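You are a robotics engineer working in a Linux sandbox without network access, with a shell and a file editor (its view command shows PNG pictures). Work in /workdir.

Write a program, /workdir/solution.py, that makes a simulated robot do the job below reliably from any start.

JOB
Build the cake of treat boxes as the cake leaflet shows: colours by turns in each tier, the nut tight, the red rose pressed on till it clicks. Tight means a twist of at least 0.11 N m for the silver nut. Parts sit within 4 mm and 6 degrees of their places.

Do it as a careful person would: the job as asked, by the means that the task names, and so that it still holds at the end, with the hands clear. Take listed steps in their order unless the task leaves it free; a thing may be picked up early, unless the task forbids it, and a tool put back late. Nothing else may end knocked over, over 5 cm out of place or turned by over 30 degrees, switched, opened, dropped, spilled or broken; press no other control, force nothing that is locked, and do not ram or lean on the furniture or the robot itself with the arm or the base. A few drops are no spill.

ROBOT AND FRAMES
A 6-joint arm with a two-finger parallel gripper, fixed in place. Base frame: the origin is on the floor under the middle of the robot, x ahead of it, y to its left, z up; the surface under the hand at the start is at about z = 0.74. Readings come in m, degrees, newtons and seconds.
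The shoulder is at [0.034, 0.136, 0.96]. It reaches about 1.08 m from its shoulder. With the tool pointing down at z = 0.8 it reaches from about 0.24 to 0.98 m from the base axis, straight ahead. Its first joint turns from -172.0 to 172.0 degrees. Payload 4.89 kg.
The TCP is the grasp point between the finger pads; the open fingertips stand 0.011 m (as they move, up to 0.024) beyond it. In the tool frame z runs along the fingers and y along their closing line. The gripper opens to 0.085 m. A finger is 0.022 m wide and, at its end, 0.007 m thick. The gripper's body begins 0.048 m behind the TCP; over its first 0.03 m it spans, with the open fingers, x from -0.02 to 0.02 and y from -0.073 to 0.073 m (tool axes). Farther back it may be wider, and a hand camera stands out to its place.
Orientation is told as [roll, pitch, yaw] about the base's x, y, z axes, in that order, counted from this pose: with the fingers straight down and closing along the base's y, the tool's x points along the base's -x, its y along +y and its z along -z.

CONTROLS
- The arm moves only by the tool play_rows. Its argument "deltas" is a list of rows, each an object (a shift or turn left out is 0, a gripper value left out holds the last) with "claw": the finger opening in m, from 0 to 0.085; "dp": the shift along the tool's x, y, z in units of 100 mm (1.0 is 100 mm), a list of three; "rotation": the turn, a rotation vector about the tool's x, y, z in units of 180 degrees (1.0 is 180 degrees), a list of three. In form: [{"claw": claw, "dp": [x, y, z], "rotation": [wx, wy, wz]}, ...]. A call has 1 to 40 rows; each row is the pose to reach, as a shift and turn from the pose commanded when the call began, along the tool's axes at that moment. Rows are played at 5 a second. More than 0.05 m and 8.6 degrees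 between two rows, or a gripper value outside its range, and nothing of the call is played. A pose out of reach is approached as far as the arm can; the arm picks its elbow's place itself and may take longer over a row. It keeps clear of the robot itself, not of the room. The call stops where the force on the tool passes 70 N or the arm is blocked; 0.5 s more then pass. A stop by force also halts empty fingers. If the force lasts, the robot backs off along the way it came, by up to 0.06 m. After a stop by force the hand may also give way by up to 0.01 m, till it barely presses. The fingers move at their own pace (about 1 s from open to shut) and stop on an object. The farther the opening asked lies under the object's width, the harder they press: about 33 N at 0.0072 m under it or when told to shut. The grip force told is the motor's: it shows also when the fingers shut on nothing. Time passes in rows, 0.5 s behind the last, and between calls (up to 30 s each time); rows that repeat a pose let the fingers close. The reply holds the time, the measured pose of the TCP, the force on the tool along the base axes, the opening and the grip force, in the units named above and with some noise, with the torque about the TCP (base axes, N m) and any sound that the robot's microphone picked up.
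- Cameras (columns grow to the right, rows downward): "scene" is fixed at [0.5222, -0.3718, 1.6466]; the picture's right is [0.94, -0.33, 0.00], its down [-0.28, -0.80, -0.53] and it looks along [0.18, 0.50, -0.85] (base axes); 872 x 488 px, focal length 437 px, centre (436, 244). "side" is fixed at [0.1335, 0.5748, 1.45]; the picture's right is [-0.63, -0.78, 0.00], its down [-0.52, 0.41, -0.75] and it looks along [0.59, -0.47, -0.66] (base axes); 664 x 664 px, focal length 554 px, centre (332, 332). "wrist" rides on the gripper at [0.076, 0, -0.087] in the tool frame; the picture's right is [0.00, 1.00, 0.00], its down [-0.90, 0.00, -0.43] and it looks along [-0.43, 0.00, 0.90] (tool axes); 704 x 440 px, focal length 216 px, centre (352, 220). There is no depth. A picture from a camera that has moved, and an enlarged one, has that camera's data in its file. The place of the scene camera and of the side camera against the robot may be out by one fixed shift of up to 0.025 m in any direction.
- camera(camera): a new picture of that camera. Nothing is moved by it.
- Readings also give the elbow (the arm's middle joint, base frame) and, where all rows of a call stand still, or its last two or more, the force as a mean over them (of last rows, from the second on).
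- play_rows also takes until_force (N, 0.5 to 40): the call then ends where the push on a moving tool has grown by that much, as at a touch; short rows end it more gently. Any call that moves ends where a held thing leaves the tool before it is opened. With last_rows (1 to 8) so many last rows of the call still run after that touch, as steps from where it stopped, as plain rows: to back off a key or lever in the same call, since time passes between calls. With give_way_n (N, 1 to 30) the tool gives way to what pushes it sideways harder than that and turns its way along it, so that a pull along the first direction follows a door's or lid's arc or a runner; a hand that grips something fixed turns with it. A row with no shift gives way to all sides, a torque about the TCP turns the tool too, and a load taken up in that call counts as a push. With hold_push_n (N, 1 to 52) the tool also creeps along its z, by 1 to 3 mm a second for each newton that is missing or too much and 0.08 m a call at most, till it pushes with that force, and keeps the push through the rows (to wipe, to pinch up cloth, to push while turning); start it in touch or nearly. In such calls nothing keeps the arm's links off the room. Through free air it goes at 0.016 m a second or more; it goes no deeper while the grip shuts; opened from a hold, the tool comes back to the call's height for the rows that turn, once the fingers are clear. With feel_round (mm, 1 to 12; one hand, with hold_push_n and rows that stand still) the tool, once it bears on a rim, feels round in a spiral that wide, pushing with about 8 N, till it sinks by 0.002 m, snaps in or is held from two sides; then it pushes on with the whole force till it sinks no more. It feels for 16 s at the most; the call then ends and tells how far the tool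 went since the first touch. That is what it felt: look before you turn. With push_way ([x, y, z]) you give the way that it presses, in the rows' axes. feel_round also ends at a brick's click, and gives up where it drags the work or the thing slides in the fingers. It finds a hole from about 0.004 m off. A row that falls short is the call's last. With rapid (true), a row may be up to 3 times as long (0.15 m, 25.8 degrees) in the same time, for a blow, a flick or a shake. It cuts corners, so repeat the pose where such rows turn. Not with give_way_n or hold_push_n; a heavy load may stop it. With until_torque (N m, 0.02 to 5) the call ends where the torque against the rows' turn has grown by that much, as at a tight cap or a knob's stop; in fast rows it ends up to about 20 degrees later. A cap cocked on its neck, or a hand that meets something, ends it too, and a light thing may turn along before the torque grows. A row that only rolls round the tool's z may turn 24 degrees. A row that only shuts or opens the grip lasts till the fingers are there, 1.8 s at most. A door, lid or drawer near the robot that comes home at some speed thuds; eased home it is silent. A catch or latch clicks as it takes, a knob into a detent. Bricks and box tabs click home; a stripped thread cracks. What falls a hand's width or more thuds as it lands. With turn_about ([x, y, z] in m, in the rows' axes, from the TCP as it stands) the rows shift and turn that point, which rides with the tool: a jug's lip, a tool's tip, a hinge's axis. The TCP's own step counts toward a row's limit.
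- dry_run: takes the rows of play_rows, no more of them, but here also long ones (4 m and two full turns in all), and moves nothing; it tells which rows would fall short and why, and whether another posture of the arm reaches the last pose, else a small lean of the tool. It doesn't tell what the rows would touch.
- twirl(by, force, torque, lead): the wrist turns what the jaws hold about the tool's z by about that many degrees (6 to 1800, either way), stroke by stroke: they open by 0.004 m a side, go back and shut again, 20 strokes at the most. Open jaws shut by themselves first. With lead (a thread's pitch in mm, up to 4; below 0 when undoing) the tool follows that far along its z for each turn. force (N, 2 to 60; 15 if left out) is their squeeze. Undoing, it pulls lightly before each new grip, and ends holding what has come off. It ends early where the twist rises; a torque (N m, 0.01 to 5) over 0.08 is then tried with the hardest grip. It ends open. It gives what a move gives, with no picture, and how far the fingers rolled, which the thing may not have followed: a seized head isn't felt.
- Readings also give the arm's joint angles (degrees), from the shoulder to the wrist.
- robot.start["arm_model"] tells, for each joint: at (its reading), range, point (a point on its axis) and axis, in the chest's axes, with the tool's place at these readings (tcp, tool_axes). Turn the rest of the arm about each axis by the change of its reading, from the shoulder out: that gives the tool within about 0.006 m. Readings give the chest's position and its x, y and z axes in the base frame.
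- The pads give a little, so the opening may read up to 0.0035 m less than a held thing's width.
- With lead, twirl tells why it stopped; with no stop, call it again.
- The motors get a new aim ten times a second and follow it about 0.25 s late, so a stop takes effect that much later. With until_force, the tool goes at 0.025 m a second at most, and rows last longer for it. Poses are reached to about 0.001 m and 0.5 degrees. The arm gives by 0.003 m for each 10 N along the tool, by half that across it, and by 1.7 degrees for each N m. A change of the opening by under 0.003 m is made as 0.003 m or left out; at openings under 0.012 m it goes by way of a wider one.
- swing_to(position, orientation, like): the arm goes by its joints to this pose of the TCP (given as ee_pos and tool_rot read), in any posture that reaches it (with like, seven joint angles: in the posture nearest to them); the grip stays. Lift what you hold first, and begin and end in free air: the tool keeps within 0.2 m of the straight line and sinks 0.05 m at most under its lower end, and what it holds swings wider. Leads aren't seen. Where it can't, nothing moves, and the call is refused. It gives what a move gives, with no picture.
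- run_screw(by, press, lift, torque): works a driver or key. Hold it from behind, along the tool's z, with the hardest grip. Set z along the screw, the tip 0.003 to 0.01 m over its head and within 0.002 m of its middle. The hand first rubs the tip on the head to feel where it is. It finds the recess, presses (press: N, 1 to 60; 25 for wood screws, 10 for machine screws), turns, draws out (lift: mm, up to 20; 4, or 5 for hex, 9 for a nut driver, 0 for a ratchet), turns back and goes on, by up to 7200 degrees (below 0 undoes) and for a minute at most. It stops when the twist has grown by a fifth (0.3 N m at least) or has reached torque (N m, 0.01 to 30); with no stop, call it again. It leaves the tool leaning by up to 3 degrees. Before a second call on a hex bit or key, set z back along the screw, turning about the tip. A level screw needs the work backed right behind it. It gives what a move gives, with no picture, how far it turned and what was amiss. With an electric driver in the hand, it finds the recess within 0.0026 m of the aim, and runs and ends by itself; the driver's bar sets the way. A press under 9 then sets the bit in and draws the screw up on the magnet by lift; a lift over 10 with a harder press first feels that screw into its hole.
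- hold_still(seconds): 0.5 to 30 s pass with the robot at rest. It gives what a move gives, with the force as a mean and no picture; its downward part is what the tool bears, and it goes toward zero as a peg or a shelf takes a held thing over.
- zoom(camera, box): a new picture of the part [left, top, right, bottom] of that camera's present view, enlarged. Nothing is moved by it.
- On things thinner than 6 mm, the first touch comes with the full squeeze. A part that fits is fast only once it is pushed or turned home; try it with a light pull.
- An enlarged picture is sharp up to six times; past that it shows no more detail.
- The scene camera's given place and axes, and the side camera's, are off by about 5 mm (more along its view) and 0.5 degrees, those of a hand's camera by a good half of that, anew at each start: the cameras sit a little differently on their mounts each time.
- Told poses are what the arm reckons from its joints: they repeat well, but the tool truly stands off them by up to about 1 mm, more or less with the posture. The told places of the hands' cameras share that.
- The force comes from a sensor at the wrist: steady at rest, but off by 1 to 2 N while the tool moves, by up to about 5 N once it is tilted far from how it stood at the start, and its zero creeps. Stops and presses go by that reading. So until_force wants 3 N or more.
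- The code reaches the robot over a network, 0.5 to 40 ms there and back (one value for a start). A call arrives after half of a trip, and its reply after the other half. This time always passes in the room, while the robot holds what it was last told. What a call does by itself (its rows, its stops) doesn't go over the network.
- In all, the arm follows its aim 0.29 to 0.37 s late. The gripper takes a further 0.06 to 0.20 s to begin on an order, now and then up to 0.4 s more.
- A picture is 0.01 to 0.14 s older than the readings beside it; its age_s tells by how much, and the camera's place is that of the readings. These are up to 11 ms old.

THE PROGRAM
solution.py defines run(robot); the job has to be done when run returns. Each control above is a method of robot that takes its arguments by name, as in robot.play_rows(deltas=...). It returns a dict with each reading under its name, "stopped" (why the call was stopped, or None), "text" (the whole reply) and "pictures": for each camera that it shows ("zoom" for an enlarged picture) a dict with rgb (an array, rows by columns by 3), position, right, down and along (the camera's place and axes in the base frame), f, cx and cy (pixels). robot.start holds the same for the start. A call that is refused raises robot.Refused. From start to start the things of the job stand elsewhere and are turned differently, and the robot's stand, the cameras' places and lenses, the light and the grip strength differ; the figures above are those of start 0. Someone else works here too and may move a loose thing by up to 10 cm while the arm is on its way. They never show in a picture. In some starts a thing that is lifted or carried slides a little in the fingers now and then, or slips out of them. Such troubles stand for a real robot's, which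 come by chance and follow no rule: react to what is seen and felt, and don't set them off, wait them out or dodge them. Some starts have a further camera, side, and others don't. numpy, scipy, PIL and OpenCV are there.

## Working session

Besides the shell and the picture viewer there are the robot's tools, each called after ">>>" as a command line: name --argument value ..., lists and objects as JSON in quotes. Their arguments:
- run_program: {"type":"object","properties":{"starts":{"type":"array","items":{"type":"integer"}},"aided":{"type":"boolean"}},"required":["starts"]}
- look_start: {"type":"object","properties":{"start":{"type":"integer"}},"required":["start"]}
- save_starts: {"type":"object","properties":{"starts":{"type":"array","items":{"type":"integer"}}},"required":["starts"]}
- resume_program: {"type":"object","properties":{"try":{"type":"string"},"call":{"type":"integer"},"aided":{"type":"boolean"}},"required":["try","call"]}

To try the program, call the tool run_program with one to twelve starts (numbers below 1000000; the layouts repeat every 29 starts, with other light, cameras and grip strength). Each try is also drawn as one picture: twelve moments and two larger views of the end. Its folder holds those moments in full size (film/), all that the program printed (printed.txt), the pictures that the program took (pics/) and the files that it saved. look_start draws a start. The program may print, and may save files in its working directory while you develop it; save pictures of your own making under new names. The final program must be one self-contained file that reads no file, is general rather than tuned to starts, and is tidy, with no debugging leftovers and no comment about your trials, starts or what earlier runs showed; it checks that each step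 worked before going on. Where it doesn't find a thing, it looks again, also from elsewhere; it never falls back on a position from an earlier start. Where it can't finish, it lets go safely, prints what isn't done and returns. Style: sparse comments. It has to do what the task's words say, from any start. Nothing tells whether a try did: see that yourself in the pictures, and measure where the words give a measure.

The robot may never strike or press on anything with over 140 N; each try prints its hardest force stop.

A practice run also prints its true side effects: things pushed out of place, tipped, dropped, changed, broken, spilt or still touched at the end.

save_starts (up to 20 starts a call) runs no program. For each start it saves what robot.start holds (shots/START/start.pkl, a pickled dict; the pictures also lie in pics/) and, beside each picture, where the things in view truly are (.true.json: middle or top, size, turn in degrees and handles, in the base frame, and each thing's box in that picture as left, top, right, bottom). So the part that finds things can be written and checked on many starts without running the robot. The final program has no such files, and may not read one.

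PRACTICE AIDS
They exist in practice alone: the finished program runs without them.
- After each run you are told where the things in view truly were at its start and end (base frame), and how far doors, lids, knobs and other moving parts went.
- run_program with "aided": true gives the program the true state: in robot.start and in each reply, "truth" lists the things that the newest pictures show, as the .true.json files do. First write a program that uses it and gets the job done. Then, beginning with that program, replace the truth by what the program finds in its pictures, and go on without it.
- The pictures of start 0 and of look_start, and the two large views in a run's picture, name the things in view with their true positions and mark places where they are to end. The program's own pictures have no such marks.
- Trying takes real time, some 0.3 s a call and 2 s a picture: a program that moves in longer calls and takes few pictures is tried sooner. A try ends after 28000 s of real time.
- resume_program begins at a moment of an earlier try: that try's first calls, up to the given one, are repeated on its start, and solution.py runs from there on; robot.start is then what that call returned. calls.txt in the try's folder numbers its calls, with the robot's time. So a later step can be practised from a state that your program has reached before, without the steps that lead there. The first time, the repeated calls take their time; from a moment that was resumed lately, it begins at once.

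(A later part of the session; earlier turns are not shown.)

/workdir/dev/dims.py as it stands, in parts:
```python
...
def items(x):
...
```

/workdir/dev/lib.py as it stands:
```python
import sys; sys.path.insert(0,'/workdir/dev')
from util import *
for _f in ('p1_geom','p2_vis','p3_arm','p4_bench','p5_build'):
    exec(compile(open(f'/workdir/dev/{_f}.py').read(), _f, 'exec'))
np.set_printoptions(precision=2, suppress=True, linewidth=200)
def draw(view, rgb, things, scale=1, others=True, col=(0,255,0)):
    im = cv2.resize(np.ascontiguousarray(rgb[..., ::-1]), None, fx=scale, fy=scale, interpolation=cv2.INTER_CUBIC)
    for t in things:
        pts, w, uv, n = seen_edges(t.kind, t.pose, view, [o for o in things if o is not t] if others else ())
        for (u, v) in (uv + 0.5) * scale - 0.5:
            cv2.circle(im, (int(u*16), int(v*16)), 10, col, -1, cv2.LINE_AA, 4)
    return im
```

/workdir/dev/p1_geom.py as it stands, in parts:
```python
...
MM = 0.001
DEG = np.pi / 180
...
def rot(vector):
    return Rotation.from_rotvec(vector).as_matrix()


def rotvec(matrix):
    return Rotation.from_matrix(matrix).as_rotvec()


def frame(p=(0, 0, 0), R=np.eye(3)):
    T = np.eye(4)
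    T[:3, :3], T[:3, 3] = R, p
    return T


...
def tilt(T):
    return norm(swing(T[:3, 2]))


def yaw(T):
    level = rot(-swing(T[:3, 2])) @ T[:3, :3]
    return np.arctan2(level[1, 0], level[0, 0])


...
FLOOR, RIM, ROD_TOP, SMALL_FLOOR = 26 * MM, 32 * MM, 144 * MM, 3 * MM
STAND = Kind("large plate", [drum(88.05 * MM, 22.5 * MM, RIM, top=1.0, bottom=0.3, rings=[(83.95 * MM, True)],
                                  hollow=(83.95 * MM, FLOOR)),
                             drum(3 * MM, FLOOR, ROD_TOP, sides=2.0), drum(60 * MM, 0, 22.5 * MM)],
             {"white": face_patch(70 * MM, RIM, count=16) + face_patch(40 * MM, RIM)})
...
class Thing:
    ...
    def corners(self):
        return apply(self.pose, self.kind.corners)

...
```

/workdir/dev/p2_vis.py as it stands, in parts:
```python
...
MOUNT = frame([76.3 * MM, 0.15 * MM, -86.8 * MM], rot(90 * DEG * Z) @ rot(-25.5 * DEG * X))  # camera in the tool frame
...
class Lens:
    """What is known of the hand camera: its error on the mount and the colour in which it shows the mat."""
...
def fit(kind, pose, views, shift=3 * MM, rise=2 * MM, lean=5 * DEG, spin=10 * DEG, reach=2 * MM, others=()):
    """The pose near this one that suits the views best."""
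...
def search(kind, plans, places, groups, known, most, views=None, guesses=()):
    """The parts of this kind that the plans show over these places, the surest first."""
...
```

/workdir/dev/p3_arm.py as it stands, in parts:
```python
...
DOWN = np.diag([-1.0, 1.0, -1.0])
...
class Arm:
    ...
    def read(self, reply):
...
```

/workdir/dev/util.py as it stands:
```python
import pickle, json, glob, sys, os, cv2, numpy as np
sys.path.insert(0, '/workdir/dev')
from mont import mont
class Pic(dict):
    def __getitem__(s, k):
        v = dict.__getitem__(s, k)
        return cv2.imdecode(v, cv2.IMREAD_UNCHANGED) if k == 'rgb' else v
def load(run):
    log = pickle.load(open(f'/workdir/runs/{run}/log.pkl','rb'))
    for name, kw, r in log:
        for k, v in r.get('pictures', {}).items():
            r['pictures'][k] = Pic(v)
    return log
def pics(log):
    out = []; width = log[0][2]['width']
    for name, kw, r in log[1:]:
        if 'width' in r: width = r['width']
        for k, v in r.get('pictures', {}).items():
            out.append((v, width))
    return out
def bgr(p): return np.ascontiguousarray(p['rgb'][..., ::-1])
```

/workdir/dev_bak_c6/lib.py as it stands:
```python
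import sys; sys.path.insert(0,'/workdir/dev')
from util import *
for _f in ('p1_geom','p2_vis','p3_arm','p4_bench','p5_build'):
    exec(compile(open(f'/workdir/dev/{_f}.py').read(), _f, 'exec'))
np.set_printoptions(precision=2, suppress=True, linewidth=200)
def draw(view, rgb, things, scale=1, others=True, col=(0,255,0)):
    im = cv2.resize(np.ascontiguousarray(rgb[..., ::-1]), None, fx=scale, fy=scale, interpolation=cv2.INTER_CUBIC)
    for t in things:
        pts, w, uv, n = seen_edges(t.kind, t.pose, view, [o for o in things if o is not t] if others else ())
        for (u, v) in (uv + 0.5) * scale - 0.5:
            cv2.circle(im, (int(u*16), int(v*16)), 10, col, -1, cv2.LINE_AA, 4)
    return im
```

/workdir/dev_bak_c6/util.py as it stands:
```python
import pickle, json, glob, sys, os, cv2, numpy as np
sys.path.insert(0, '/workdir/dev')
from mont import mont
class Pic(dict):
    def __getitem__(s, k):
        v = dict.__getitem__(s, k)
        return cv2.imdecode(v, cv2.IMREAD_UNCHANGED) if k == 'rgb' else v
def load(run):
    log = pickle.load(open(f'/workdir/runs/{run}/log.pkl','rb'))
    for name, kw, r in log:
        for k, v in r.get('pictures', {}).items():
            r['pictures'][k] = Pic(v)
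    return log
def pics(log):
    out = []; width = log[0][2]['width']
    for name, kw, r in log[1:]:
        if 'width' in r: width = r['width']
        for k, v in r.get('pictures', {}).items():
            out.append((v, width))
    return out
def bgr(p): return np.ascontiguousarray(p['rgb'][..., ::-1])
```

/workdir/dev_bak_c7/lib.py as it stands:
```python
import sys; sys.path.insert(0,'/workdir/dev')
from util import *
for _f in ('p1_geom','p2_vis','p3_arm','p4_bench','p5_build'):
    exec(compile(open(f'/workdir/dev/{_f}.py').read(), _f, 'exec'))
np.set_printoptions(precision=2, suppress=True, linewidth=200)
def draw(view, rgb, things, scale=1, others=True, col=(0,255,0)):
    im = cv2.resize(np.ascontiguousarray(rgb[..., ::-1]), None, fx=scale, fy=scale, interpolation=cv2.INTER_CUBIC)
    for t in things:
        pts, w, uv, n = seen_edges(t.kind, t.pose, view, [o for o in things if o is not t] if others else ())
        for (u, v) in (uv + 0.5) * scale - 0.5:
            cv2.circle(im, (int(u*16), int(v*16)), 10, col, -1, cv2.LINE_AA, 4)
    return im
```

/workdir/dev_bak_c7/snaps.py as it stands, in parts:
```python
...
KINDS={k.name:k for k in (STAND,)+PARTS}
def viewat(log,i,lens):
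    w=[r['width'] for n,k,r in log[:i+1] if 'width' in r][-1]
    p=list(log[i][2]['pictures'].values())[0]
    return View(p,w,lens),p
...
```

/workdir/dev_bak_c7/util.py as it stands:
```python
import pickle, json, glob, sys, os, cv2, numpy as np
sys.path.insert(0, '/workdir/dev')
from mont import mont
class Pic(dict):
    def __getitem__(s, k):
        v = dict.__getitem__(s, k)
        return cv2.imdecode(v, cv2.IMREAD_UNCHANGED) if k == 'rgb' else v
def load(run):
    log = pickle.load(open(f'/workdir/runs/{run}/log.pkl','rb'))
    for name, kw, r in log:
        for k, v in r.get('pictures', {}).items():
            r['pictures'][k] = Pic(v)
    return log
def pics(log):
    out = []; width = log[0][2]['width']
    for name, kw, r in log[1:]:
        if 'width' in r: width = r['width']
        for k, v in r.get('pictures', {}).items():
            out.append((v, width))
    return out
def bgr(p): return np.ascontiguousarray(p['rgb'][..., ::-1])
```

```bash
cd /workdir && cat runs/041_start137/printed.txt | cut -c1-200 | head -20; grep -v '^$' runs/041_start137/out.txt | cut -c1-260 | head -70; for s in 163 193 185 190 143 191 125 124 152; do echo $s: $(cat runs/041_start$s/printed.txt | cut -c1-100 | grep -v '^$' | head -8); done
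```

```text
[18 25s] seen [647.18  30.4  748.93]
[22 35s] leaflet 1.00 [54.  0.  0.] 8.0
[22 35s] survey [647.13  30.4  747.9 ] [ 0.44 -0.37] [0.79 0.43] [0.86 1.02] missing [] odd [<silver nut [434.8  10.7 744.5] yaw -91 tilt 50 s 0.79>] doubtful [<small cream box [805.5  89.  767. ] yaw 123 tilt 90 s 0.21>, <column [822.  189.5 749.7] yaw -83 ti
[24 68s] spot False 1.00 [<column [462.9 131.1 747.9] yaw -1 tilt 0 s 1.00>]
[26 73s] spot False 0.95 [<column [463.1 131.4 748.1] yaw -6 tilt 0 s 0.95>, <column [486.5 122.9 756.9] yaw 157 tilt 90 s 0.17>]
[28 78s] gripped True 0.0177 [ 1.4  0.7 -0.5] lean 25
[30 80s] inspect [0.17 0.18 0.5 ] [-0.2   0.21  0.03] 0.96
[32 84s] inspect [ 0.01 -0.02 -0.07] [ 0.11 -0.    0.09] 0.98
[33 84s] stand [ 0.44 -0.25] 0.49
[37 97s] rests at 26.624689961677994 [ 1.3  0.4 -0.5]
[43 112s] stand [ 0.15 -0.31] 0.55
[43 112s] check 0 <column [646.8  30.2 773.8] yaw -5 tilt 0 s 0.75> misfit 0.4
[45 118s] spot False 1.02 [<large pink box [602.3 194.5 748.1] yaw 171 tilt 0 s 1.02>]
[47 120s] spot False 0.98 [<large pink box [602.1 194.5 747.8] yaw 171 tilt 0 s 0.99>]
[49 125s] gripped True 0.0171 [0.1 0.3 0. ] lean 0
[51 127s] inspect [-0.46 -0.47 -0.24] [-0.17 -0.04 -0.07] 0.99
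[53 133s] inspect [-0.28 -0.12 -0.32] [-0.09  0.1   0.  ] 0.93
[57 138s] inspect [ 0.12  0.04 -0.12] [ 0.09 -0.24 -0.01] 0.87
[57 138s] down 6.3 [0.2 0.1 0.1]
[59 140s] inspect [-0.03 -0.03 -0.02] [-0.08  0.04  0.04] 0.93
[63 146s] inspect [-0.81  0.01 -0.14] [0.06 0.87 0.15] 0.95
[63 146s] down 5.3 [-0.4  0.3 -0.2]
[65 149s] inspect [ 0.1  -0.01  0.14] [-0.04 -0.04  0.01] 0.92
[69 154s] inspect [-0.32  0.01 -0.09] [ 0.04  0.34 -0.09] 0.96
[69 154s] down 5.0 [ 0.3 -0.3 -0.1]
Trying again: the large pink box does not sit in its place.
[70 156s] set aside <large pink box [628.1 183.4 747.9] yaw 180 tilt 0 s 1.00>
[72 162s] inspect [-0.03  0.08  0.34] [-0.01  0.28  0.01] 0.99
[82 183s] stand [ 0.15 -0.06] 0.55
[82 183s] check 45 <large pink box [695.2  78.2 773.9] yaw 44 tilt 0 s 0.01> misfit 0.8
[82 183s] check 90 <large blue box [646.7  99.2 773.9] yaw 91 tilt 0 s 0.02> misfit 1.3
[82 183s] check 135 <large pink box [599.6  79.2 773.8] yaw 136 tilt 0 s 0.01> misfit 1.4
[82 183s] check 180 <large blue box [579.7  29.2 773.9] yaw 180 tilt 0 s 0.02> misfit 1.6
[82 183s] check 225 <large pink box [599.  -18.6 773.8] yaw -136 tilt 0 s 0.01> misfit 1.8
[82 183s] check 270 <large blue box [647.2 -38.3 773.8] yaw -90 tilt 0 s 0.02> misfit 0.7
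[82 183s] check 315 <large pink box [695.4 -19.1 773.8] yaw -46 tilt 0 s 0.01> misfit 1.9
[82 183s] check 360 <large blue box [713.2  29.6 774. ] yaw -2 tilt 0 s 0.02> misfit 3.0
[94 202s] stock missing [] odd [<red rose [472.3  79.  748.3] yaw -11 tilt 3 s 0.71>, <silver nut [434.9  10.9 745.5] yaw -91 tilt 50 s 0.76>] doubtful [<small cream box [810.6  79.8 760.7] yaw 9 tilt 90 s 0.25>, <small cream box [822.6 -72.7 760.7] yaw -12 ti
[96 237s] spot False 1.02 [<large pink box [626.3 182.5 747.9] yaw -180 tilt 0 s 1.02>]
[98 239s] spot False 0.97 [<large pink box [626.3 182.6 747.9] yaw -180 tilt 0 s 0.99>]
[100 244s] gripped True 0.0171 [0.1 0.  0. ] lean 0
[102 246s] inspect [-0.2  -0.54  0.03] [-0.13 -0.02 -0.19] 0.98
[104 252s] inspect [-0.18 -0.13 -0.23] [-0.09  0.05  0.01] 0.94
[108 257s] inspect [0.2  0.04 0.11] [ 0.06 -0.2   0.03] 0.9
[108 257s] down 7.1 [ 0.6 -0.1  0.3]
[110 260s] inspect [-0.21 -0.04 -0.12] [-0.05  0.19 -0.02] 0.95
[114 265s] inspect [ 0.05  0.08 -0.01] [ 0.08 -0.06  0.01] 0.88
[114 265s] down 6.6 [0.4 0.  0.8]
[116 267s] inspect [-0.07  0.01 -0.03] [ 0.04  0.05 -0.05] 0.94
[120 273s] inspect [0.1  0.03 0.06] [ 0.01 -0.1   0.05] 0.89
[120 273s] down 6.8 [0.5 0.2 0.6]
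Trying again: the large pink box does not sit in its place.
[121 274s] set aside <large pink box [628.1 183.4 747.9] yaw 180 tilt 0 s 1.00>
[123 281s] inspect [0.15 0.13 0.2 ] [ 0.09 -0.01 -0.01] 0.99
[133 301s] stand [ 0.28 -0.1 ] 0.54
[133 301s] check 45 <large pink box [694.7  79.2 774. ] yaw 45 tilt 0 s 0.01> misfit 1.1
[133 301s] check 90 <large blue box [647.9  99.4 773.8] yaw 89 tilt 0 s 0.03> misfit 1.6
[133 301s] check 135 <large pink box [600.2  79.7 774. ] yaw 135 tilt 0 s 0.01> misfit 1.8
[133 301s] check 180 <large blue box [579.8  30.7 773.7] yaw 179 tilt 0 s 0.02> misfit 1.1
[133 301s] check 225 <large pink box [599.  -18.5 773.8] yaw -136 tilt 0 s 0.01> misfit 1.7
[133 301s] check 270 <large blue box [646.8 -38.6 773.7] yaw -90 tilt 0 s 0.02> misfit 1.4
[133 301s] check 315 <large pink box [695.6 -18.3 773.9] yaw -46 tilt 0 s 0.01> misfit 1.2
[133 301s] check 360 <large blue box [714.6  29.4 773.8] yaw -1 tilt 0 s 0.01> misfit 1.5
[145 320s] stock missing [] odd [<silver nut [434.8  10.9 744.9] yaw -98 tilt 50 s 0.80>] doubtful [<small cream box [816.1  66.3 760.8] yaw 30 tilt 90 s 0.26>, <silver nut [807.  375.2 754.6] yaw -123 tilt 88 s 0.69>, <silver nut [827.4  93.4 751.8] yaw 77 ti
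[147 357s] spot False 1.02 [<large pink box [628.1 182.6 747.9] yaw -180 tilt 0 s 1.02>]
[149 359s] spot False 0.00 [<large pink box [628.1 182.6 748. ] yaw -180 tilt 0 s 0.30>]
[151 362s] spot False 1.01 [<large pink box [706.1 285.1 747.9] yaw 176 tilt 0 s 1.01>]
[153 365s] spot False 0.95 [<large pink box [706.  285.2 747.8] yaw 176 tilt 0 s 0.97>]
[155 369s] gripped True 0.0171 [0.3 0.  0.2] lean 0
[157 371s] inspect [-0.19 -0.19 -0.08] [ 0.13 -0.07  0.23] 0.97
163:
193:
185:
190:
143:
191:
125:
124:
152:
```

View /workdir/runs/041_start137/film.png

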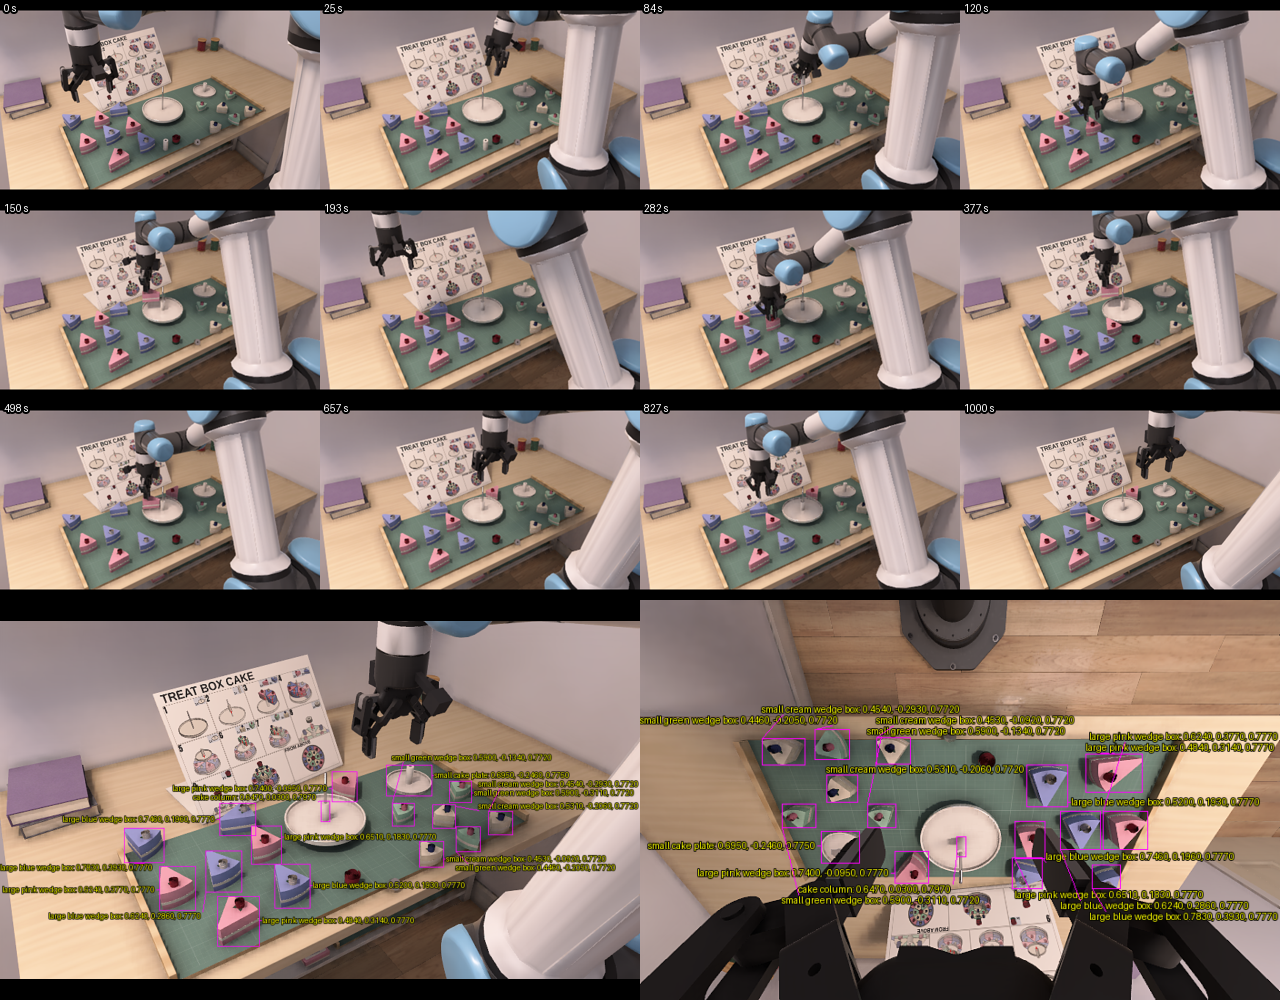

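```bash
cd /workdir && cat > dev/t_137.py <<'EOF'
exec(open('/workdir/dev/lib.py').read())
log=load(sys.argv[1])
for i in range(int(sys.argv[2]),int(sys.argv[3])):
    n,kw,r=log[i]
    if 'ee_pos' in r:
        print(i,n,{k:(len(v) if k=='deltas' else v) for k,v in kw.items()},np.array(r['ee_pos'])*1000,r['tool_rot'],r['contact_force'],r['width'],r.get('stopped'),r.get('heard'))
    else: print(i,n)
EOF
python3 dev/t_137.py 041_start137 17 24; python3 dev/t_137.py 041_start137 47 70; grep -h survey runs/041_*/out.txt | cut -c1-100;  grep -h seen runs/041_*/out.txt | cut -c1-100; for s in 163 193 185 190 143 191 125 124 152; do echo $s: $(grep -E 'Trying|tight|built|Not done' runs/041_start$s/out.txt | cut -c1-100 | head -8); done
```

```text
17 play_rows {'deltas': 25} [633.8  -4.2 972.9] [0.1, -15.0, 79.8] [0.4, -0.7, -0.3] 0.0852 None None
18 zoom
19 play_rows {'deltas': 13} [587.4  31.5 950.8] [0.1, -0.1, 0.0] [0.5, 0.0, 0.0] 0.0204 None None
20 play_rows {'deltas': 6} [588.3  30.1 805.4] [0.1, -0.1, 0.1] [-0.1, -0.2, 0.2] 0.0204 None None
21 play_rows {'deltas': 16, 'until_force': 3} [588.6  29.6 799.4] [0.1, -0.1, 0.1] [0.2, -0.1, 0.0] 0.0204 stopped in row 11: the force on the tool changed by as much as was asked; the commanded pose now lies on the row's line, as far along as the tool got None
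22 play_rows {'deltas': 5} [589.9  30.8 950.8] [-0.1, 0.2, 0.1] [0.2, -0.1, -0.2] 0.0204 None None
23 play_rows {'deltas': 13} [490.7 172.3 882. ] [0.0, 0.2, 58.3] [0.4, 0.1, -0.1] 0.0297 None None
47 zoom
48 play_rows {'deltas': 9, 'until_force': 4} [604.  194.  815.7] [0.0, -0.2, -9.1] [0.2, 0.0, -0.2] 0.03 None None
49 play_rows {'deltas': 1} [604.  194.  815.7] [0.0, -0.2, -9.1] [0.1, 0.3, 0.0] 0.0171 None None
50 play_rows {'deltas': 7, 'until_force': 10} [603.8 193.7 836. ] [0.0, -0.2, -9.1] [-0.2, 0.1, -0.9] 0.0171 None None
51 zoom
52 play_rows {'deltas': 23} [700.9  81.2 907.6] [-0.4, -0.4, -135.0] [0.2, 0.4, -0.3] 0.0171 None None
53 zoom
54 play_rows {'deltas': 3} [696.5  79.3 886. ] [-0.4, -0.4, -135.0] [0.1, 0.7, -0.2] 0.0171 None None
55 play_rows {'deltas': 11, 'until_force': 4} [696.   78.8 851.5] [-0.6, 0.1, -135.0] [0.3, 0.0, -0.4] 0.0171 None None
56 play_rows {'deltas': 7, 'until_force': 4} [696.   78.7 849.5] [-0.4, 0.1, -134.9] [0.2, 0.1, 0.1] 0.0171 stopped in row 5: the force on the tool changed by as much as was asked; the commanded pose now lies on the row's line, as far along as the tool got None
57 zoom
58 play_rows {'deltas': 7} [696.7  79.8 908.9] [-0.1, -0.6, -135.2] [-0.2, 0.7, -0.9] 0.0171 None None
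59 zoom
60 play_rows {'deltas': 3} [696.   80.2 886.4] [-0.3, -0.2, -135.3] [0.3, 0.0, 0.2] 0.0171 None None
61 play_rows {'deltas': 11, 'until_force': 4} [696.5  78.1 851.6] [-0.2, -0.7, -134.8] [0.1, 0.1, -0.5] 0.0171 None None
62 play_rows {'deltas': 7, 'until_force': 4} [695.8  77.7 848.3] [-0.7, -0.5, -135.2] [-0.4, 0.3, -0.2] 0.0171 stopped in row 6: the force on the tool changed by as much as was asked; the commanded pose now lies on the row's line, as far along as the tool got None
63 zoom
64 play_rows {'deltas': 7} [696.5  79.6 909.5] [-0.4, 0.7, -135.2] [0.0, -0.1, -1.2] 0.0171 None None
65 zoom
66 play_rows {'deltas': 3} [696.1  79.2 886.3] [-0.4, 0.7, -135.2] [0.2, 0.1, -0.4] 0.0171 None None
67 play_rows {'deltas': 11, 'until_force': 4} [695.6  77.6 851.4] [-0.3, 0.2, -135.2] [0.4, 0.2, -0.4] 0.0171 None None
68 play_rows {'deltas': 7, 'until_force': 4} [695.4  77.5 848. ] [-0.3, 0.2, -135.2] [0.3, -0.3, -0.1] 0.0171 stopped in row 5: the force on the tool changed by as much as was asked; the commanded pose now lies on the row's line, as far along as the tool got None
69 zoom
[22 34s] survey [745.82  29.36 750.53] [ 0.54 -0.37] [0.88 0.42] [0.82 1.02] missing [] odd [<red ro
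[22 33s] survey [847.62 -19.06 748.09] [ 0.64 -0.42] [0.98 0.38] [0.88 1.02] missing [] odd [<red ro
[22 35s] survey [647.13  30.4  747.9 ] [ 0.44 -0.37] [0.79 0.43] [0.86 1.02] missing [] odd [<silver
[22 34s] survey [746.96 -19.93 749.37] [ 0.54 -0.42] [0.89 0.38] [0.88 1.02] missing [] odd [<red ro
[22 32s] survey [696.    30.53 749.11] [ 0.49 -0.37] [0.84 0.43] [0.88 1.02] missing [] odd [] doubt
[22 36s] survey [697.57  80.23 749.54] [ 0.49 -0.32] [0.84 0.48] [0.87 1.02] missing [] odd [<red ro
[22 34s] survey [797.    80.69 749.49] [ 0.59 -0.32] [0.94 0.48] [0.9  1.02] missing [] odd [<small 
[22 35s] survey [697.02  79.68 749.74] [ 0.49 -0.32] [0.84 0.47] [0.8  1.02] missing [] odd [<red ro
[22 36s] survey [696.38 130.54 748.95] [ 0.49 -0.27] [0.84 0.53] [0.82 1.02] missing [] odd [<small 
[22 34s] survey [646.46 129.87 748.98] [ 0.44 -0.27] [0.79 0.52] [0.89 1.02] missing [] odd [] doubt
[18 24s] seen [745.92  29.34 752.68]
[18 23s] seen [847.61 -19.06 747.91]
[18 25s] seen [647.18  30.4  748.93]
[18 24s] seen [747.03 -19.93 750.93]
[18 23s] seen [696.    30.53 749.12]
[18 26s] seen [697.65  80.23 751.23]
[18 24s] seen [797.06  80.69 750.82]
[18 24s] seen [697.12  79.68 752.15]
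[18 26s] seen [696.45 130.55 750.34]
[18 24s] seen [646.51 129.86 749.9 ]
163: The nut is tight at 0.22 N m. The cake is built.
193: The nut is tight at 0.17 N m. The cake is built.
185: The nut is tight at 0.17 N m. The cake is built.
190: The nut is tight at 0.18 N m. The cake is built.
143: The nut is tight at 0.20 N m. The cake is built.
191: The nut is tight at 0.22 N m. The cake is built.
125: The nut is tight at 0.17 N m. The cake is built.
124: The nut is tight at 0.19 N m. The cake is built.
152: The nut is tight at 0.25 N m. The cake is built.
```

```bash
cd /workdir && cat dev/raw.py dev/snaps.py; ls runs/041_start137/pics | sed -n 30,70p | tr '\n' ' '
```

```text
exec(open('/workdir/dev/lib.py').read())
run=sys.argv[1]; log=load(run); ims=[]
for i in map(int,sys.argv[2].split(',')):
    p=list(log[i][2]['pictures'].values())[0]
    im=np.ascontiguousarray(p['rgb'][...,::-1]); cv2.putText(im,str(i),(5,20),0,0.7,(0,255,255),2); ims.append(im)
cv2.imwrite('/workdir/pics/m.png',mont(ims,int(sys.argv[3]),float(sys.argv[4])))
exec(open('/workdir/dev/lib.py').read())
KINDS={k.name:k for k in (STAND,)+PARTS}
def viewat(log,i,lens):
    w=[r['width'] for n,k,r in log[:i+1] if 'width' in r][-1]
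    p=list(log[i][2]['pictures'].values())[0]
    return View(p,w,lens),p
if __name__=='__main__':
    run=sys.argv[1]; log=load(run); snaps=pickle.load(open(f'/workdir/runs/{run}/snaps.pkl','rb'))
    ims=[]
    for i in map(int,sys.argv[2].split(',')):
        lens=Lens(); S=[s for s in snaps if s[0]==i]
        if S: lens.error=S[0][1]
        v,p=viewat(log,i,lens)
        im=draw(v,p['rgb'],[Thing(KINDS[n],T) for n,T in S[-1][2]] if S else [])
        cv2.putText(im,str(i),(5,20),0,0.7,(0,255,255),2); ims.append(im)
    cv2.imwrite('/workdir/pics/m.png',mont(ims,int(sys.argv[3]),float(sys.argv[4])))
037_zoom.png 040_zoom.json 040_zoom.png 041_zoom.json 041_zoom.png 051_zoom.json 051_zoom.png 054_zoom.json 054_zoom.png 056_zoom.json 056_zoom.png 059_zoom.json 059_zoom.png 064_zoom.json 064_zoom.png 066_zoom.json 066_zoom.png 071_zoom.json 071_zoom.png 073_zoom.json 073_zoom.png 078_zoom.json 078_zoom.png 080_zoom.json 080_zoom.png 085_zoom.json 085_zoom.png 089_zoom.json 089_zoom.png 098_zoom.json 098_zoom.png 101_zoom.json 101_zoom.png 103_zoom.json 103_zoom.png 105_zoom.json 105_zoom.png 108_zoom.json 108_zoom.png 110_zoom.json 110_zoom.png 
```

```bash
cd /workdir && python3 dev/snaps.py 041_start137 53,57,63,69 2 1.0
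```

```text
(no output)
```

View /workdir/pics/m.png

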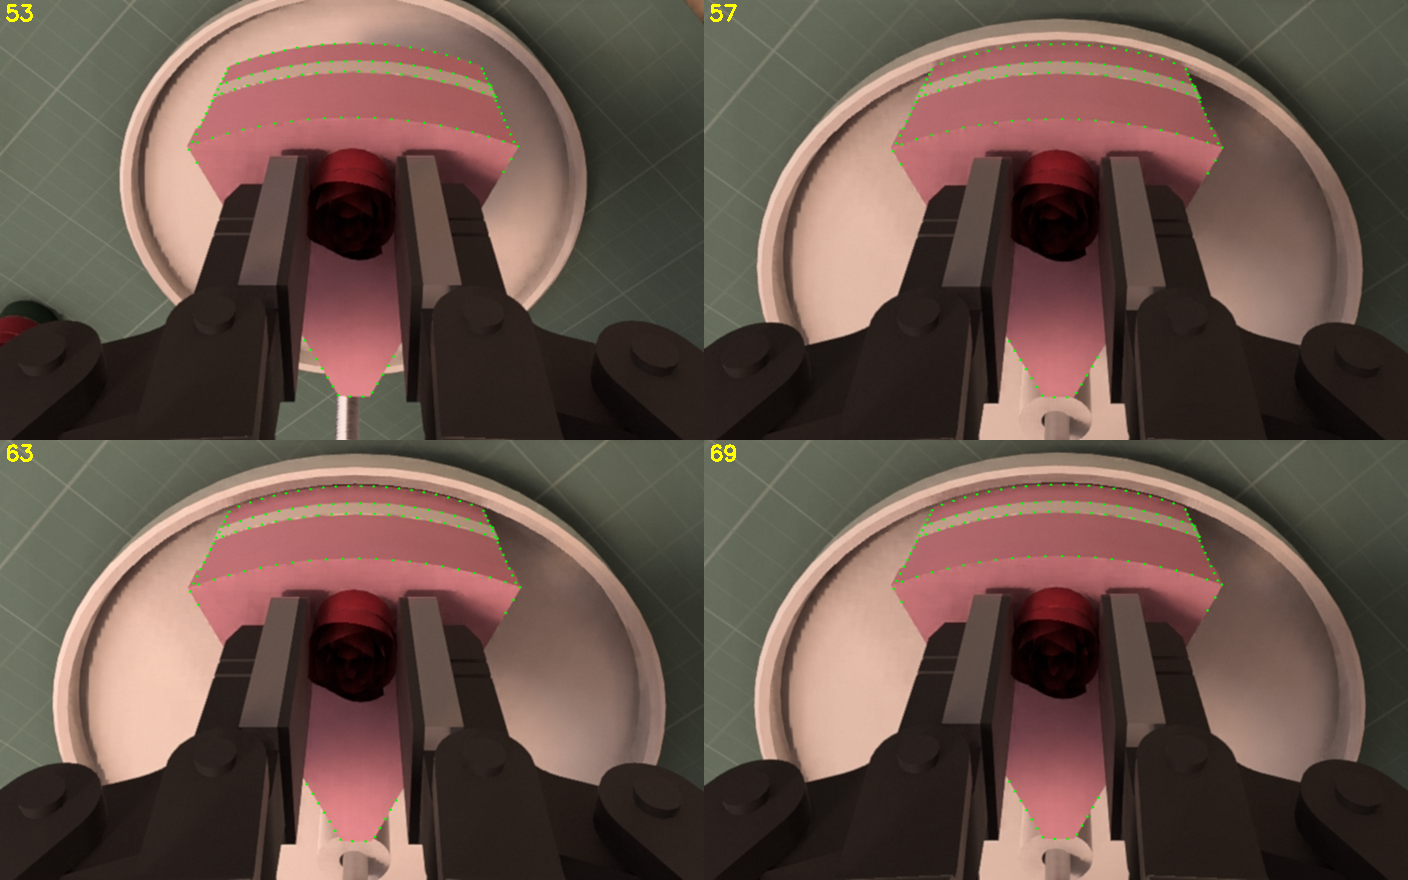

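```bash
cd /workdir && export OMP_NUM_THREADS=1 OPENBLAS_NUM_THREADS=1 && cat > dev/t_137b.py <<'EOF'
exec(open('/workdir/dev/snaps.py').read().split("if __name__")[0])
import re
run=sys.argv[1]; log=load(run); snaps=pickle.load(open(f'/workdir/runs/{run}/snaps.pkl','rb'))
txt=open(f'/workdir/runs/{run}/out.txt').read()
st=np.array([float(v) for v in re.search(r'survey \[([^\]]*)\]',txt).group(1).split()])*MM
downs=[(int(a),float(b)) for a,b in re.findall(r'\[(\d+) \d+s\] down ([\d.]+)',txt)]
e=snaps[0][1]; c=inv(MOUNT)@e@MOUNT
print('lens error',c[:3,3]/MM,rotvec(c[:3,:3])/DEG,'stand',st/MM)
for i,mis in downs[:int(sys.argv[2])]:
    S=[s for s in snaps if s[0]==i][0]; lens=Lens(); lens.error=S[1]
    v,p=viewat(log,i,lens); n,T=S[2][0]; box=Thing(KINDS[n],T)
    if 'large' not in n: continue
    s2=fit(STAND,frame(st),[v],shift=2*MM,rise=0.001*MM,lean=1e-6,reach=1.5*MM,others=[box])
    s3=fit(STAND,frame(st),[v],shift=2*MM,rise=2*MM,lean=1e-6,reach=1.5*MM,others=[box])
    low=box.corners[:17]
    r=lambda s:norm(low[1:16,:2]-s[:2,3],axis=1)[[0,7,14]]/MM
    print(i,mis,'yaw %.1f tilt %.1f'%(yaw(T)/DEG,tilt(T)/DEG),'z %.1f'%((T[2,3]-st[2]-FLOOR)/MM),'r',r(frame(st)),'seen stand',(s2[:3,3]-st)/MM,r(s2),(s3[:3,3]-st)/MM,r(s3))
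EOF
python3 dev/t_137b.py 041_start137 9; python3 dev/t_137b.py 041_start125 9; python3 dev/t_137b.py 041_start193 9
```

```text
lens error [ 1.5   4.81 10.82] [-0.01 -0.22  0.05] stand [647.13  30.4  747.9 ]
57 6.3 yaw 45.1 tilt 0.5 z 7.3 r [85.53 85.55 85.07] seen stand [ 0.22 -0.14  0.  ] [85.39 85.5  85.11] [ 0.3  -0.1   0.41] [85.3  85.41 85.05]
63 5.3 yaw 45.0 tilt 1.0 z 5.9 r [83.34 83.28 83.03] seen stand [ 0.19 -0.04  0.  ] [83.18 83.17 82.99] [0.3  0.04 0.57] [83.05 83.04 82.87]
69 5.0 yaw 45.0 tilt 0.6 z 6.0 r [83.43 83.22 82.82] seen stand [ 0.3  -0.26  0.  ] [83.25 83.18 82.93] [ 0.38 -0.19  0.45] [83.15 83.08 82.84]
108 7.1 yaw 45.3 tilt 0.5 z 7.5 r [86.61 86.46 85.69] seen stand [ 0.37 -0.16  0.  ] [86.33 86.3  85.68] [ 0.44 -0.11  0.38] [86.25 86.23 85.61]
114 6.6 yaw 44.8 tilt 0.0 z 7.7 r [85.55 85.43 84.83] seen stand [-0.06 -0.1   0.  ] [85.64 85.54 84.94] [ 0.06 -0.01  0.65] [85.5  85.4  84.82]
120 6.8 yaw 45.3 tilt 0.2 z 7.5 r [86.25 85.99 85.16] seen stand [ 0.22 -0.22  0.  ] [86.14 85.99 85.27] [ 0.28 -0.16  0.39] [86.07 85.91 85.2 ]
163 6.2 yaw 45.2 tilt 0.1 z 7.4 r [85.36 85.29 84.75] seen stand [ 0.09 -0.2   0.  ] [85.36 85.37 84.9 ] [ 0.15 -0.13  0.46] [85.27 85.27 84.8 ]
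169 6.6 yaw 44.7 tilt 0.2 z 7.6 r [85.59 85.41 84.76] seen stand [ 0.25 -0.16  0.  ] [85.42 85.35 84.79] [ 0.35 -0.07  0.65] [85.29 85.21 84.67]
175 6.6 yaw 44.7 tilt 0.1 z 7.4 r [85.73 85.63 85.02] seen stand [ 0.05 -0.06  0.  ] [85.71 85.64 85.06] [0.13 0.01 0.51] [85.61 85.53 84.96]
lens error [-2.08  0.17 -0.29] [-0.22  0.02 -0.22] stand [847.62 -19.06 748.09]
57 0.7 yaw 45.0 tilt 0.4 z -0.7 r [81.73 81.8  81.9 ] seen stand [-0.06 -0.18  0.  ] [81.85 81.97 82.09] [ 0.   -0.14  0.25] [81.78 81.91 82.03]
75 0.9 yaw 90.1 tilt 0.1 z -0.2 r [82.24 81.9  81.56] seen stand [ 0.53  0.2  -0.  ] [81.86 81.7  81.57] [ 0.57  0.13 -0.44] [81.9  81.76 81.65]
92 0.4 yaw 135.0 tilt 0.2 z -0.0 r [81.98 82.11 82.22] seen stand [-0.38  0.04  0.  ] [81.8  81.82 81.85] [-0.52  0.02  0.63] [81.76 81.73 81.73]
109 0.7 yaw -179.9 tilt 0.3 z -0.1 r [82.09 81.85 81.62] seen stand [ 0.03 -0.86  0.  ] [82.45 81.89 81.34] [-0.34 -1.1   2.1 ] [82.2  81.52 80.9 ]
126 0.9 yaw -135.4 tilt 0.4 z -0.0 r [82.24 82.19 82.1 ] seen stand [-0.33 -0.33  0.  ] [81.81 81.72 81.66] [-0.33 -0.37  0.16] [81.8  81.69 81.63]
143 0.5 yaw -90.1 tilt 0.1 z -0.3 r [81.92 82.11 82.27] seen stand [-0.22 -0.25  0.  ] [81.61 81.86 82.12] [-0.14 -0.37  0.54] [81.53 81.74 81.98]
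161 0.8 yaw -45.2 tilt 0.6 z -0.3 r [82.37 82.28 82.14] seen stand [ 0.12 -0.25  0.  ] [82.09 82.02 81.93] [0.52 0.06 0.94] [82.23 81.96 81.69]
194 0.7 yaw 0.1 tilt 0.3 z 0.3 r [81.65 81.49 81.41] seen stand [ 0.1  -0.33  0.  ] [81.43 81.39 81.43] [ 0.18 -0.29  0.27] [81.37 81.32 81.35]
lens error [-1.79  2.82  0.53] [ 0.21  0.34 -0.07] stand [646.46 129.87 748.98]
57 0.7 yaw 44.7 tilt 0.4 z -0.5 r [82.12 82.27 82.38] seen stand [-0.11  0.04 -0.  ] [82.2  82.32 82.38] [-0.12  0.02 -0.09] [82.22 82.34 82.41]
75 0.6 yaw 90.0 tilt 0.0 z -0.0 r [81.66 81.89 82.12] seen stand [-0.09  0.22  0.  ] [81.49 81.67 81.88] [-0.14  0.24  0.2 ] [81.49 81.64 81.84]
92 0.7 yaw 135.3 tilt 0.3 z -0.5 r [81.88 81.94 82.  ] seen stand [-0.2  -0.24  0.  ] [82.02 81.97 81.91] [-0.36 -0.23  0.69] [81.95 81.84 81.76]
109 0.8 yaw 179.7 tilt 0.3 z -0.8 r [82.13 82.15 82.13] seen stand [-0.13  0.07  0.  ] [81.99 82.02 82.04] [-0.15  0.07  0.1 ] [81.96 81.99 82.01]
126 1.1 yaw -135.2 tilt 0.2 z -0.8 r [81.8  82.15 82.48] seen stand [-0.12  0.01  0.  ] [81.7  82.08 82.44] [-0.13  0.01  0.07] [81.68 82.06 82.43]
143 5.1 yaw -94.9 tilt 0.6 z 0.8 r [78.61 80.62 82.8 ] seen stand [-1.89 -0.13 -0.  ] [77.75 80.48 83.38] [-2.11  0.36 -2.45] [78.12 80.97 83.91]
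149 0.7 yaw -90.2 tilt 0.3 z -0.5 r [81.78 81.91 82.04] seen stand [-0.58 -0.17 -0.  ] [81.41 81.74 82.1 ] [-0.63 -0.06 -0.63] [81.49 81.85 82.22]
166 0.6 yaw -45.0 tilt 0.3 z 0.4 r [82.07 82.2  82.3 ] seen stand [ 0.18 -0.06  0.  ] [81.94 82.03 82.11] [ 0.21 -0.09  0.18] [81.9  81.99 82.07]
183 1.2 yaw -0.4 tilt 1.7 z -0.1 r [81.5  81.98 82.44] seen stand [-0.01 -0.17  0.  ] [81.45 81.99 82.51] [ 0.04 -0.19  0.18] [81.4  81.95 82.48]
```

```bash
cd /workdir && export OMP_NUM_THREADS=1 OPENBLAS_NUM_THREADS=1 && cat > dev/t_137c.py <<'EOF'
exec(open('/workdir/dev/lib.py').read())
def told(r): return frame(r['ee_pos'],Rotation.from_euler('xyz',r['tool_rot'],degrees=True).as_matrix()@DOWN)
def errs(run,show=()):
    log=load(run); prev=told(log[0][2]); out=[]
    for i,(n,kw,r) in enumerate(log[1:],1):
        if n=='play_rows' and 'dp' in kw['deltas'][-1]:
            d=kw['deltas'][-1]; goal=prev@frame(np.array(d['dp'])/10,rot(np.array(d['rotation'])*np.pi)); now=told(r)
            e=np.r_[(now-goal)[:3,3]/MM,rotvec(now[:3,:3]@goal[:3,:3].T)/DEG]
            if i in show: print(i,len(kw['deltas']),kw.get('until_force'),'goal',goal[:3,3]/MM,'err',e,bool(r.get('stopped')),r['clock'],r['joint angles'])
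            if not r.get('stopped'): out.append(np.r_[bool(kw.get('until_force')),e])
        if 'ee_pos' in r: prev=told(r)
    out=np.array(out); print(run,'free',out[out[:,0]==0,1:].std(0),'feel',out[out[:,0]==1,1:].std(0))
errs('041_start137',range(44,70))
errs('041_start193',range(44,58))
for s in (163,185,190,143,191,125,124,152): errs('041_start%d'%s)
EOF
python3 dev/t_137c.py
```

```text
44 19 None goal [671.6  185.03 888.93] err [ 0.2  -0.43  0.17 -0.09 -0.27  0.37] False 117.6 [4.7, 26.9, 0.0, 95.2, 122.3, 90.1, 13.4]
46 8 None goal [604.07 194.01 840.61] err [-0.27  0.89  0.59  0.14  0.13 -0.18] False 120.5 [6.2, 24.1, 0.0, 108.4, 132.3, 89.8, 15.3]
48 9 4 goal [604.1  194.07 815.96] err [-0.1  -0.07 -0.26 -0.11 -0.19 -0.15] False 123.2 [6.2, 26.5, 0.0, 109.7, 136.4, 90.1, 15.4]
50 7 10 goal [604.01 193.98 835.7 ] err [-0.21 -0.28  0.3   0.    0.   -0.  ] False 127.2 [6.2, 24.4, 0.0, 108.9, 133.5, 90.1, 15.4]
52 23 None goal [699.68  80.78 908.05] err [ 1.22  0.42 -0.45 -0.05  0.2   0.04] False 132.6 [-4.8, 26.7, 0.0, 92.1, 118.3, 90.0, 130.2]
54 3 None goal [696.41  79.52 886.19] err [ 0.09 -0.22 -0.19 -0.09  0.14  0.06] False 134.0 [-5.0, 27.6, 0.0, 94.3, 121.4, 90.0, 130.0]
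55 11 4 goal [696.33  78.32 851.32] err [-0.33  0.48  0.18  0.33 -0.05  0.05] False 136.9 [-5.2, 30.1, 0.0, 96.4, 126.2, 89.6, 129.8]
56 7 4 goal [696.35  78.29 842.03] err [-0.35  0.41  7.47  0.19 -0.19  0.15] True 138.3 [-5.2, 30.2, 0.0, 96.6, 126.6, 89.7, 129.8]
58 7 None goal [696.36  79.75 909.19] err [ 0.34  0.05 -0.29 -0.26 -0.01 -0.15] False 140.5 [-4.8, 26.1, 0.0, 92.8, 118.5, 90.4, 130.5]
60 3 None goal [696.38  80.04 886.27] err [-0.38  0.16  0.13  0.08 -0.17 -0.24] False 141.8 [-4.9, 27.5, 0.0, 94.6, 121.7, 89.9, 130.4]
61 11 4 goal [695.95  78.28 851.46] err [ 0.55 -0.18  0.14 -0.35  0.1   0.28] False 144.7 [-4.9, 30.3, 0.0, 96.1, 125.8, 90.4, 129.8]
62 7 4 goal [695.97  78.25 842.16] err [-0.17 -0.55  6.14  0.15  0.31 -0.12] True 146.4 [-5.1, 30.5, 0.0, 96.2, 125.9, 89.9, 130.1]
64 7 None goal [696.36  79.31 909.37] err [ 0.14  0.29  0.13  0.2  -0.12  0.  ] False 148.6 [-5.2, 25.7, 0.0, 93.6, 119.4, 89.2, 130.0]
66 3 None goal [696.51  79.6  886.18] err [-0.41 -0.4   0.12  0.2  -0.14  0.02] False 149.9 [-5.3, 27.2, 0.0, 95.1, 122.5, 89.2, 130.0]
67 11 4 goal [695.75  77.95 851.32] err [-0.15 -0.35  0.08 -0.22  0.14  0.03] False 152.8 [-5.2, 30.0, 0.0, 96.8, 126.7, 89.7, 130.0]
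68 7 4 goal [695.77  77.92 842.03] err [-0.37 -0.42  5.97 -0.22  0.14  0.03] True 154.4 [-5.2, 30.2, 0.0, 97.0, 127.1, 89.7, 130.0]
041_start137 free [0.53 0.47 0.5  0.17 0.14 0.17] feel [0.35 0.36 0.41 0.15 0.14 0.19]
44 18 None goal [671.74 283.13 888.03] err [-0.14  0.07  1.37  0.25 -0.04  0.07] False 115.0 [13.3, 31.0, 0.0, 88.5, 119.6, 89.8, 22.2]
46 8 None goal [602.04 294.59 840.78] err [-0.04  0.21  0.22  0.19 -0.03  0.07] False 117.9 [15.9, 28.2, 0.0, 101.6, 130.0, 89.8, 24.8]
48 9 4 goal [601.66 294.62 815.44] err [ 0.14 -0.22  0.06  0.19 -0.06  0.07] False 120.6 [15.9, 30.5, 0.0, 102.7, 133.3, 89.8, 24.8]
50 7 10 goal [601.7 294.4 835.6] err [-0.3  0.   0.   0.  -0.   0. ] False 124.6 [15.9, 28.7, 0.0, 102.0, 130.7, 89.8, 25.3]
52 23 None goal [697.43 181.71 908.98] err [ 0.77  0.89 -0.18 -0.6   0.17  0.32] False 129.9 [4.6, 28.6, 0.0, 89.1, 117.7, 90.8, 139.6]
54 3 None goal [698.33 181.95 886.1 ] err [ 0.37  0.55  0.1   0.38 -0.06 -0.12] False 131.3 [4.7, 30.8, 0.0, 88.9, 118.2, 91.1, 143.8]
55 11 4 goal [695.4  179.45 850.9 ] err [-0.3  -0.15 -0.3  -0.14  0.22  0.22] False 134.1 [4.7, 33.0, 0.0, 91.3, 122.5, 91.6, 143.3]
56 7 4 goal [695.4  179.44 841.6 ] err [ 0.3  -0.14  0.    0.12 -0.23 -0.27] False 136.2 [4.6, 33.5, 0.0, 92.1, 124.3, 91.4, 143.7]
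041_start193 free [0.46 0.38 0.58 0.18 0.14 0.18] feel [0.35 0.34 0.48 0.14 0.11 0.18]
041_start163 free [0.43 0.43 0.81 0.19 0.17 0.15] feel [0.34 0.26 0.89 0.15 0.16 0.16]
041_start185 free [0.51 0.42 0.56 0.15 0.16 0.18] feel [0.37 0.34 0.45 0.16 0.17 0.16]
041_start190 free [0.48 0.44 0.51 0.16 0.15 0.18] feel [0.29 0.37 0.35 0.17 0.15 0.16]
041_start143 free [0.55 0.41 0.45 0.16 0.15 0.18] feel [0.32 0.33 0.32 0.13 0.12 0.15]
041_start191 free [0.53 0.44 0.66 0.17 0.15 0.2 ] feel [0.37 0.36 0.42 0.16 0.17 0.17]
041_start125 free [0.54 0.4  1.02 0.17 0.16 0.17] feel [0.34 0.39 1.16 0.16 0.16 0.14]
041_start124 free [0.51 0.43 0.63 0.17 0.17 0.15] feel [0.33 0.34 0.49 0.16 0.16 0.16]
041_start152 free [0.52 0.42 0.59 0.17 0.15 0.16] feel [0.36 0.31 0.38 0.15 0.15 0.16]
```

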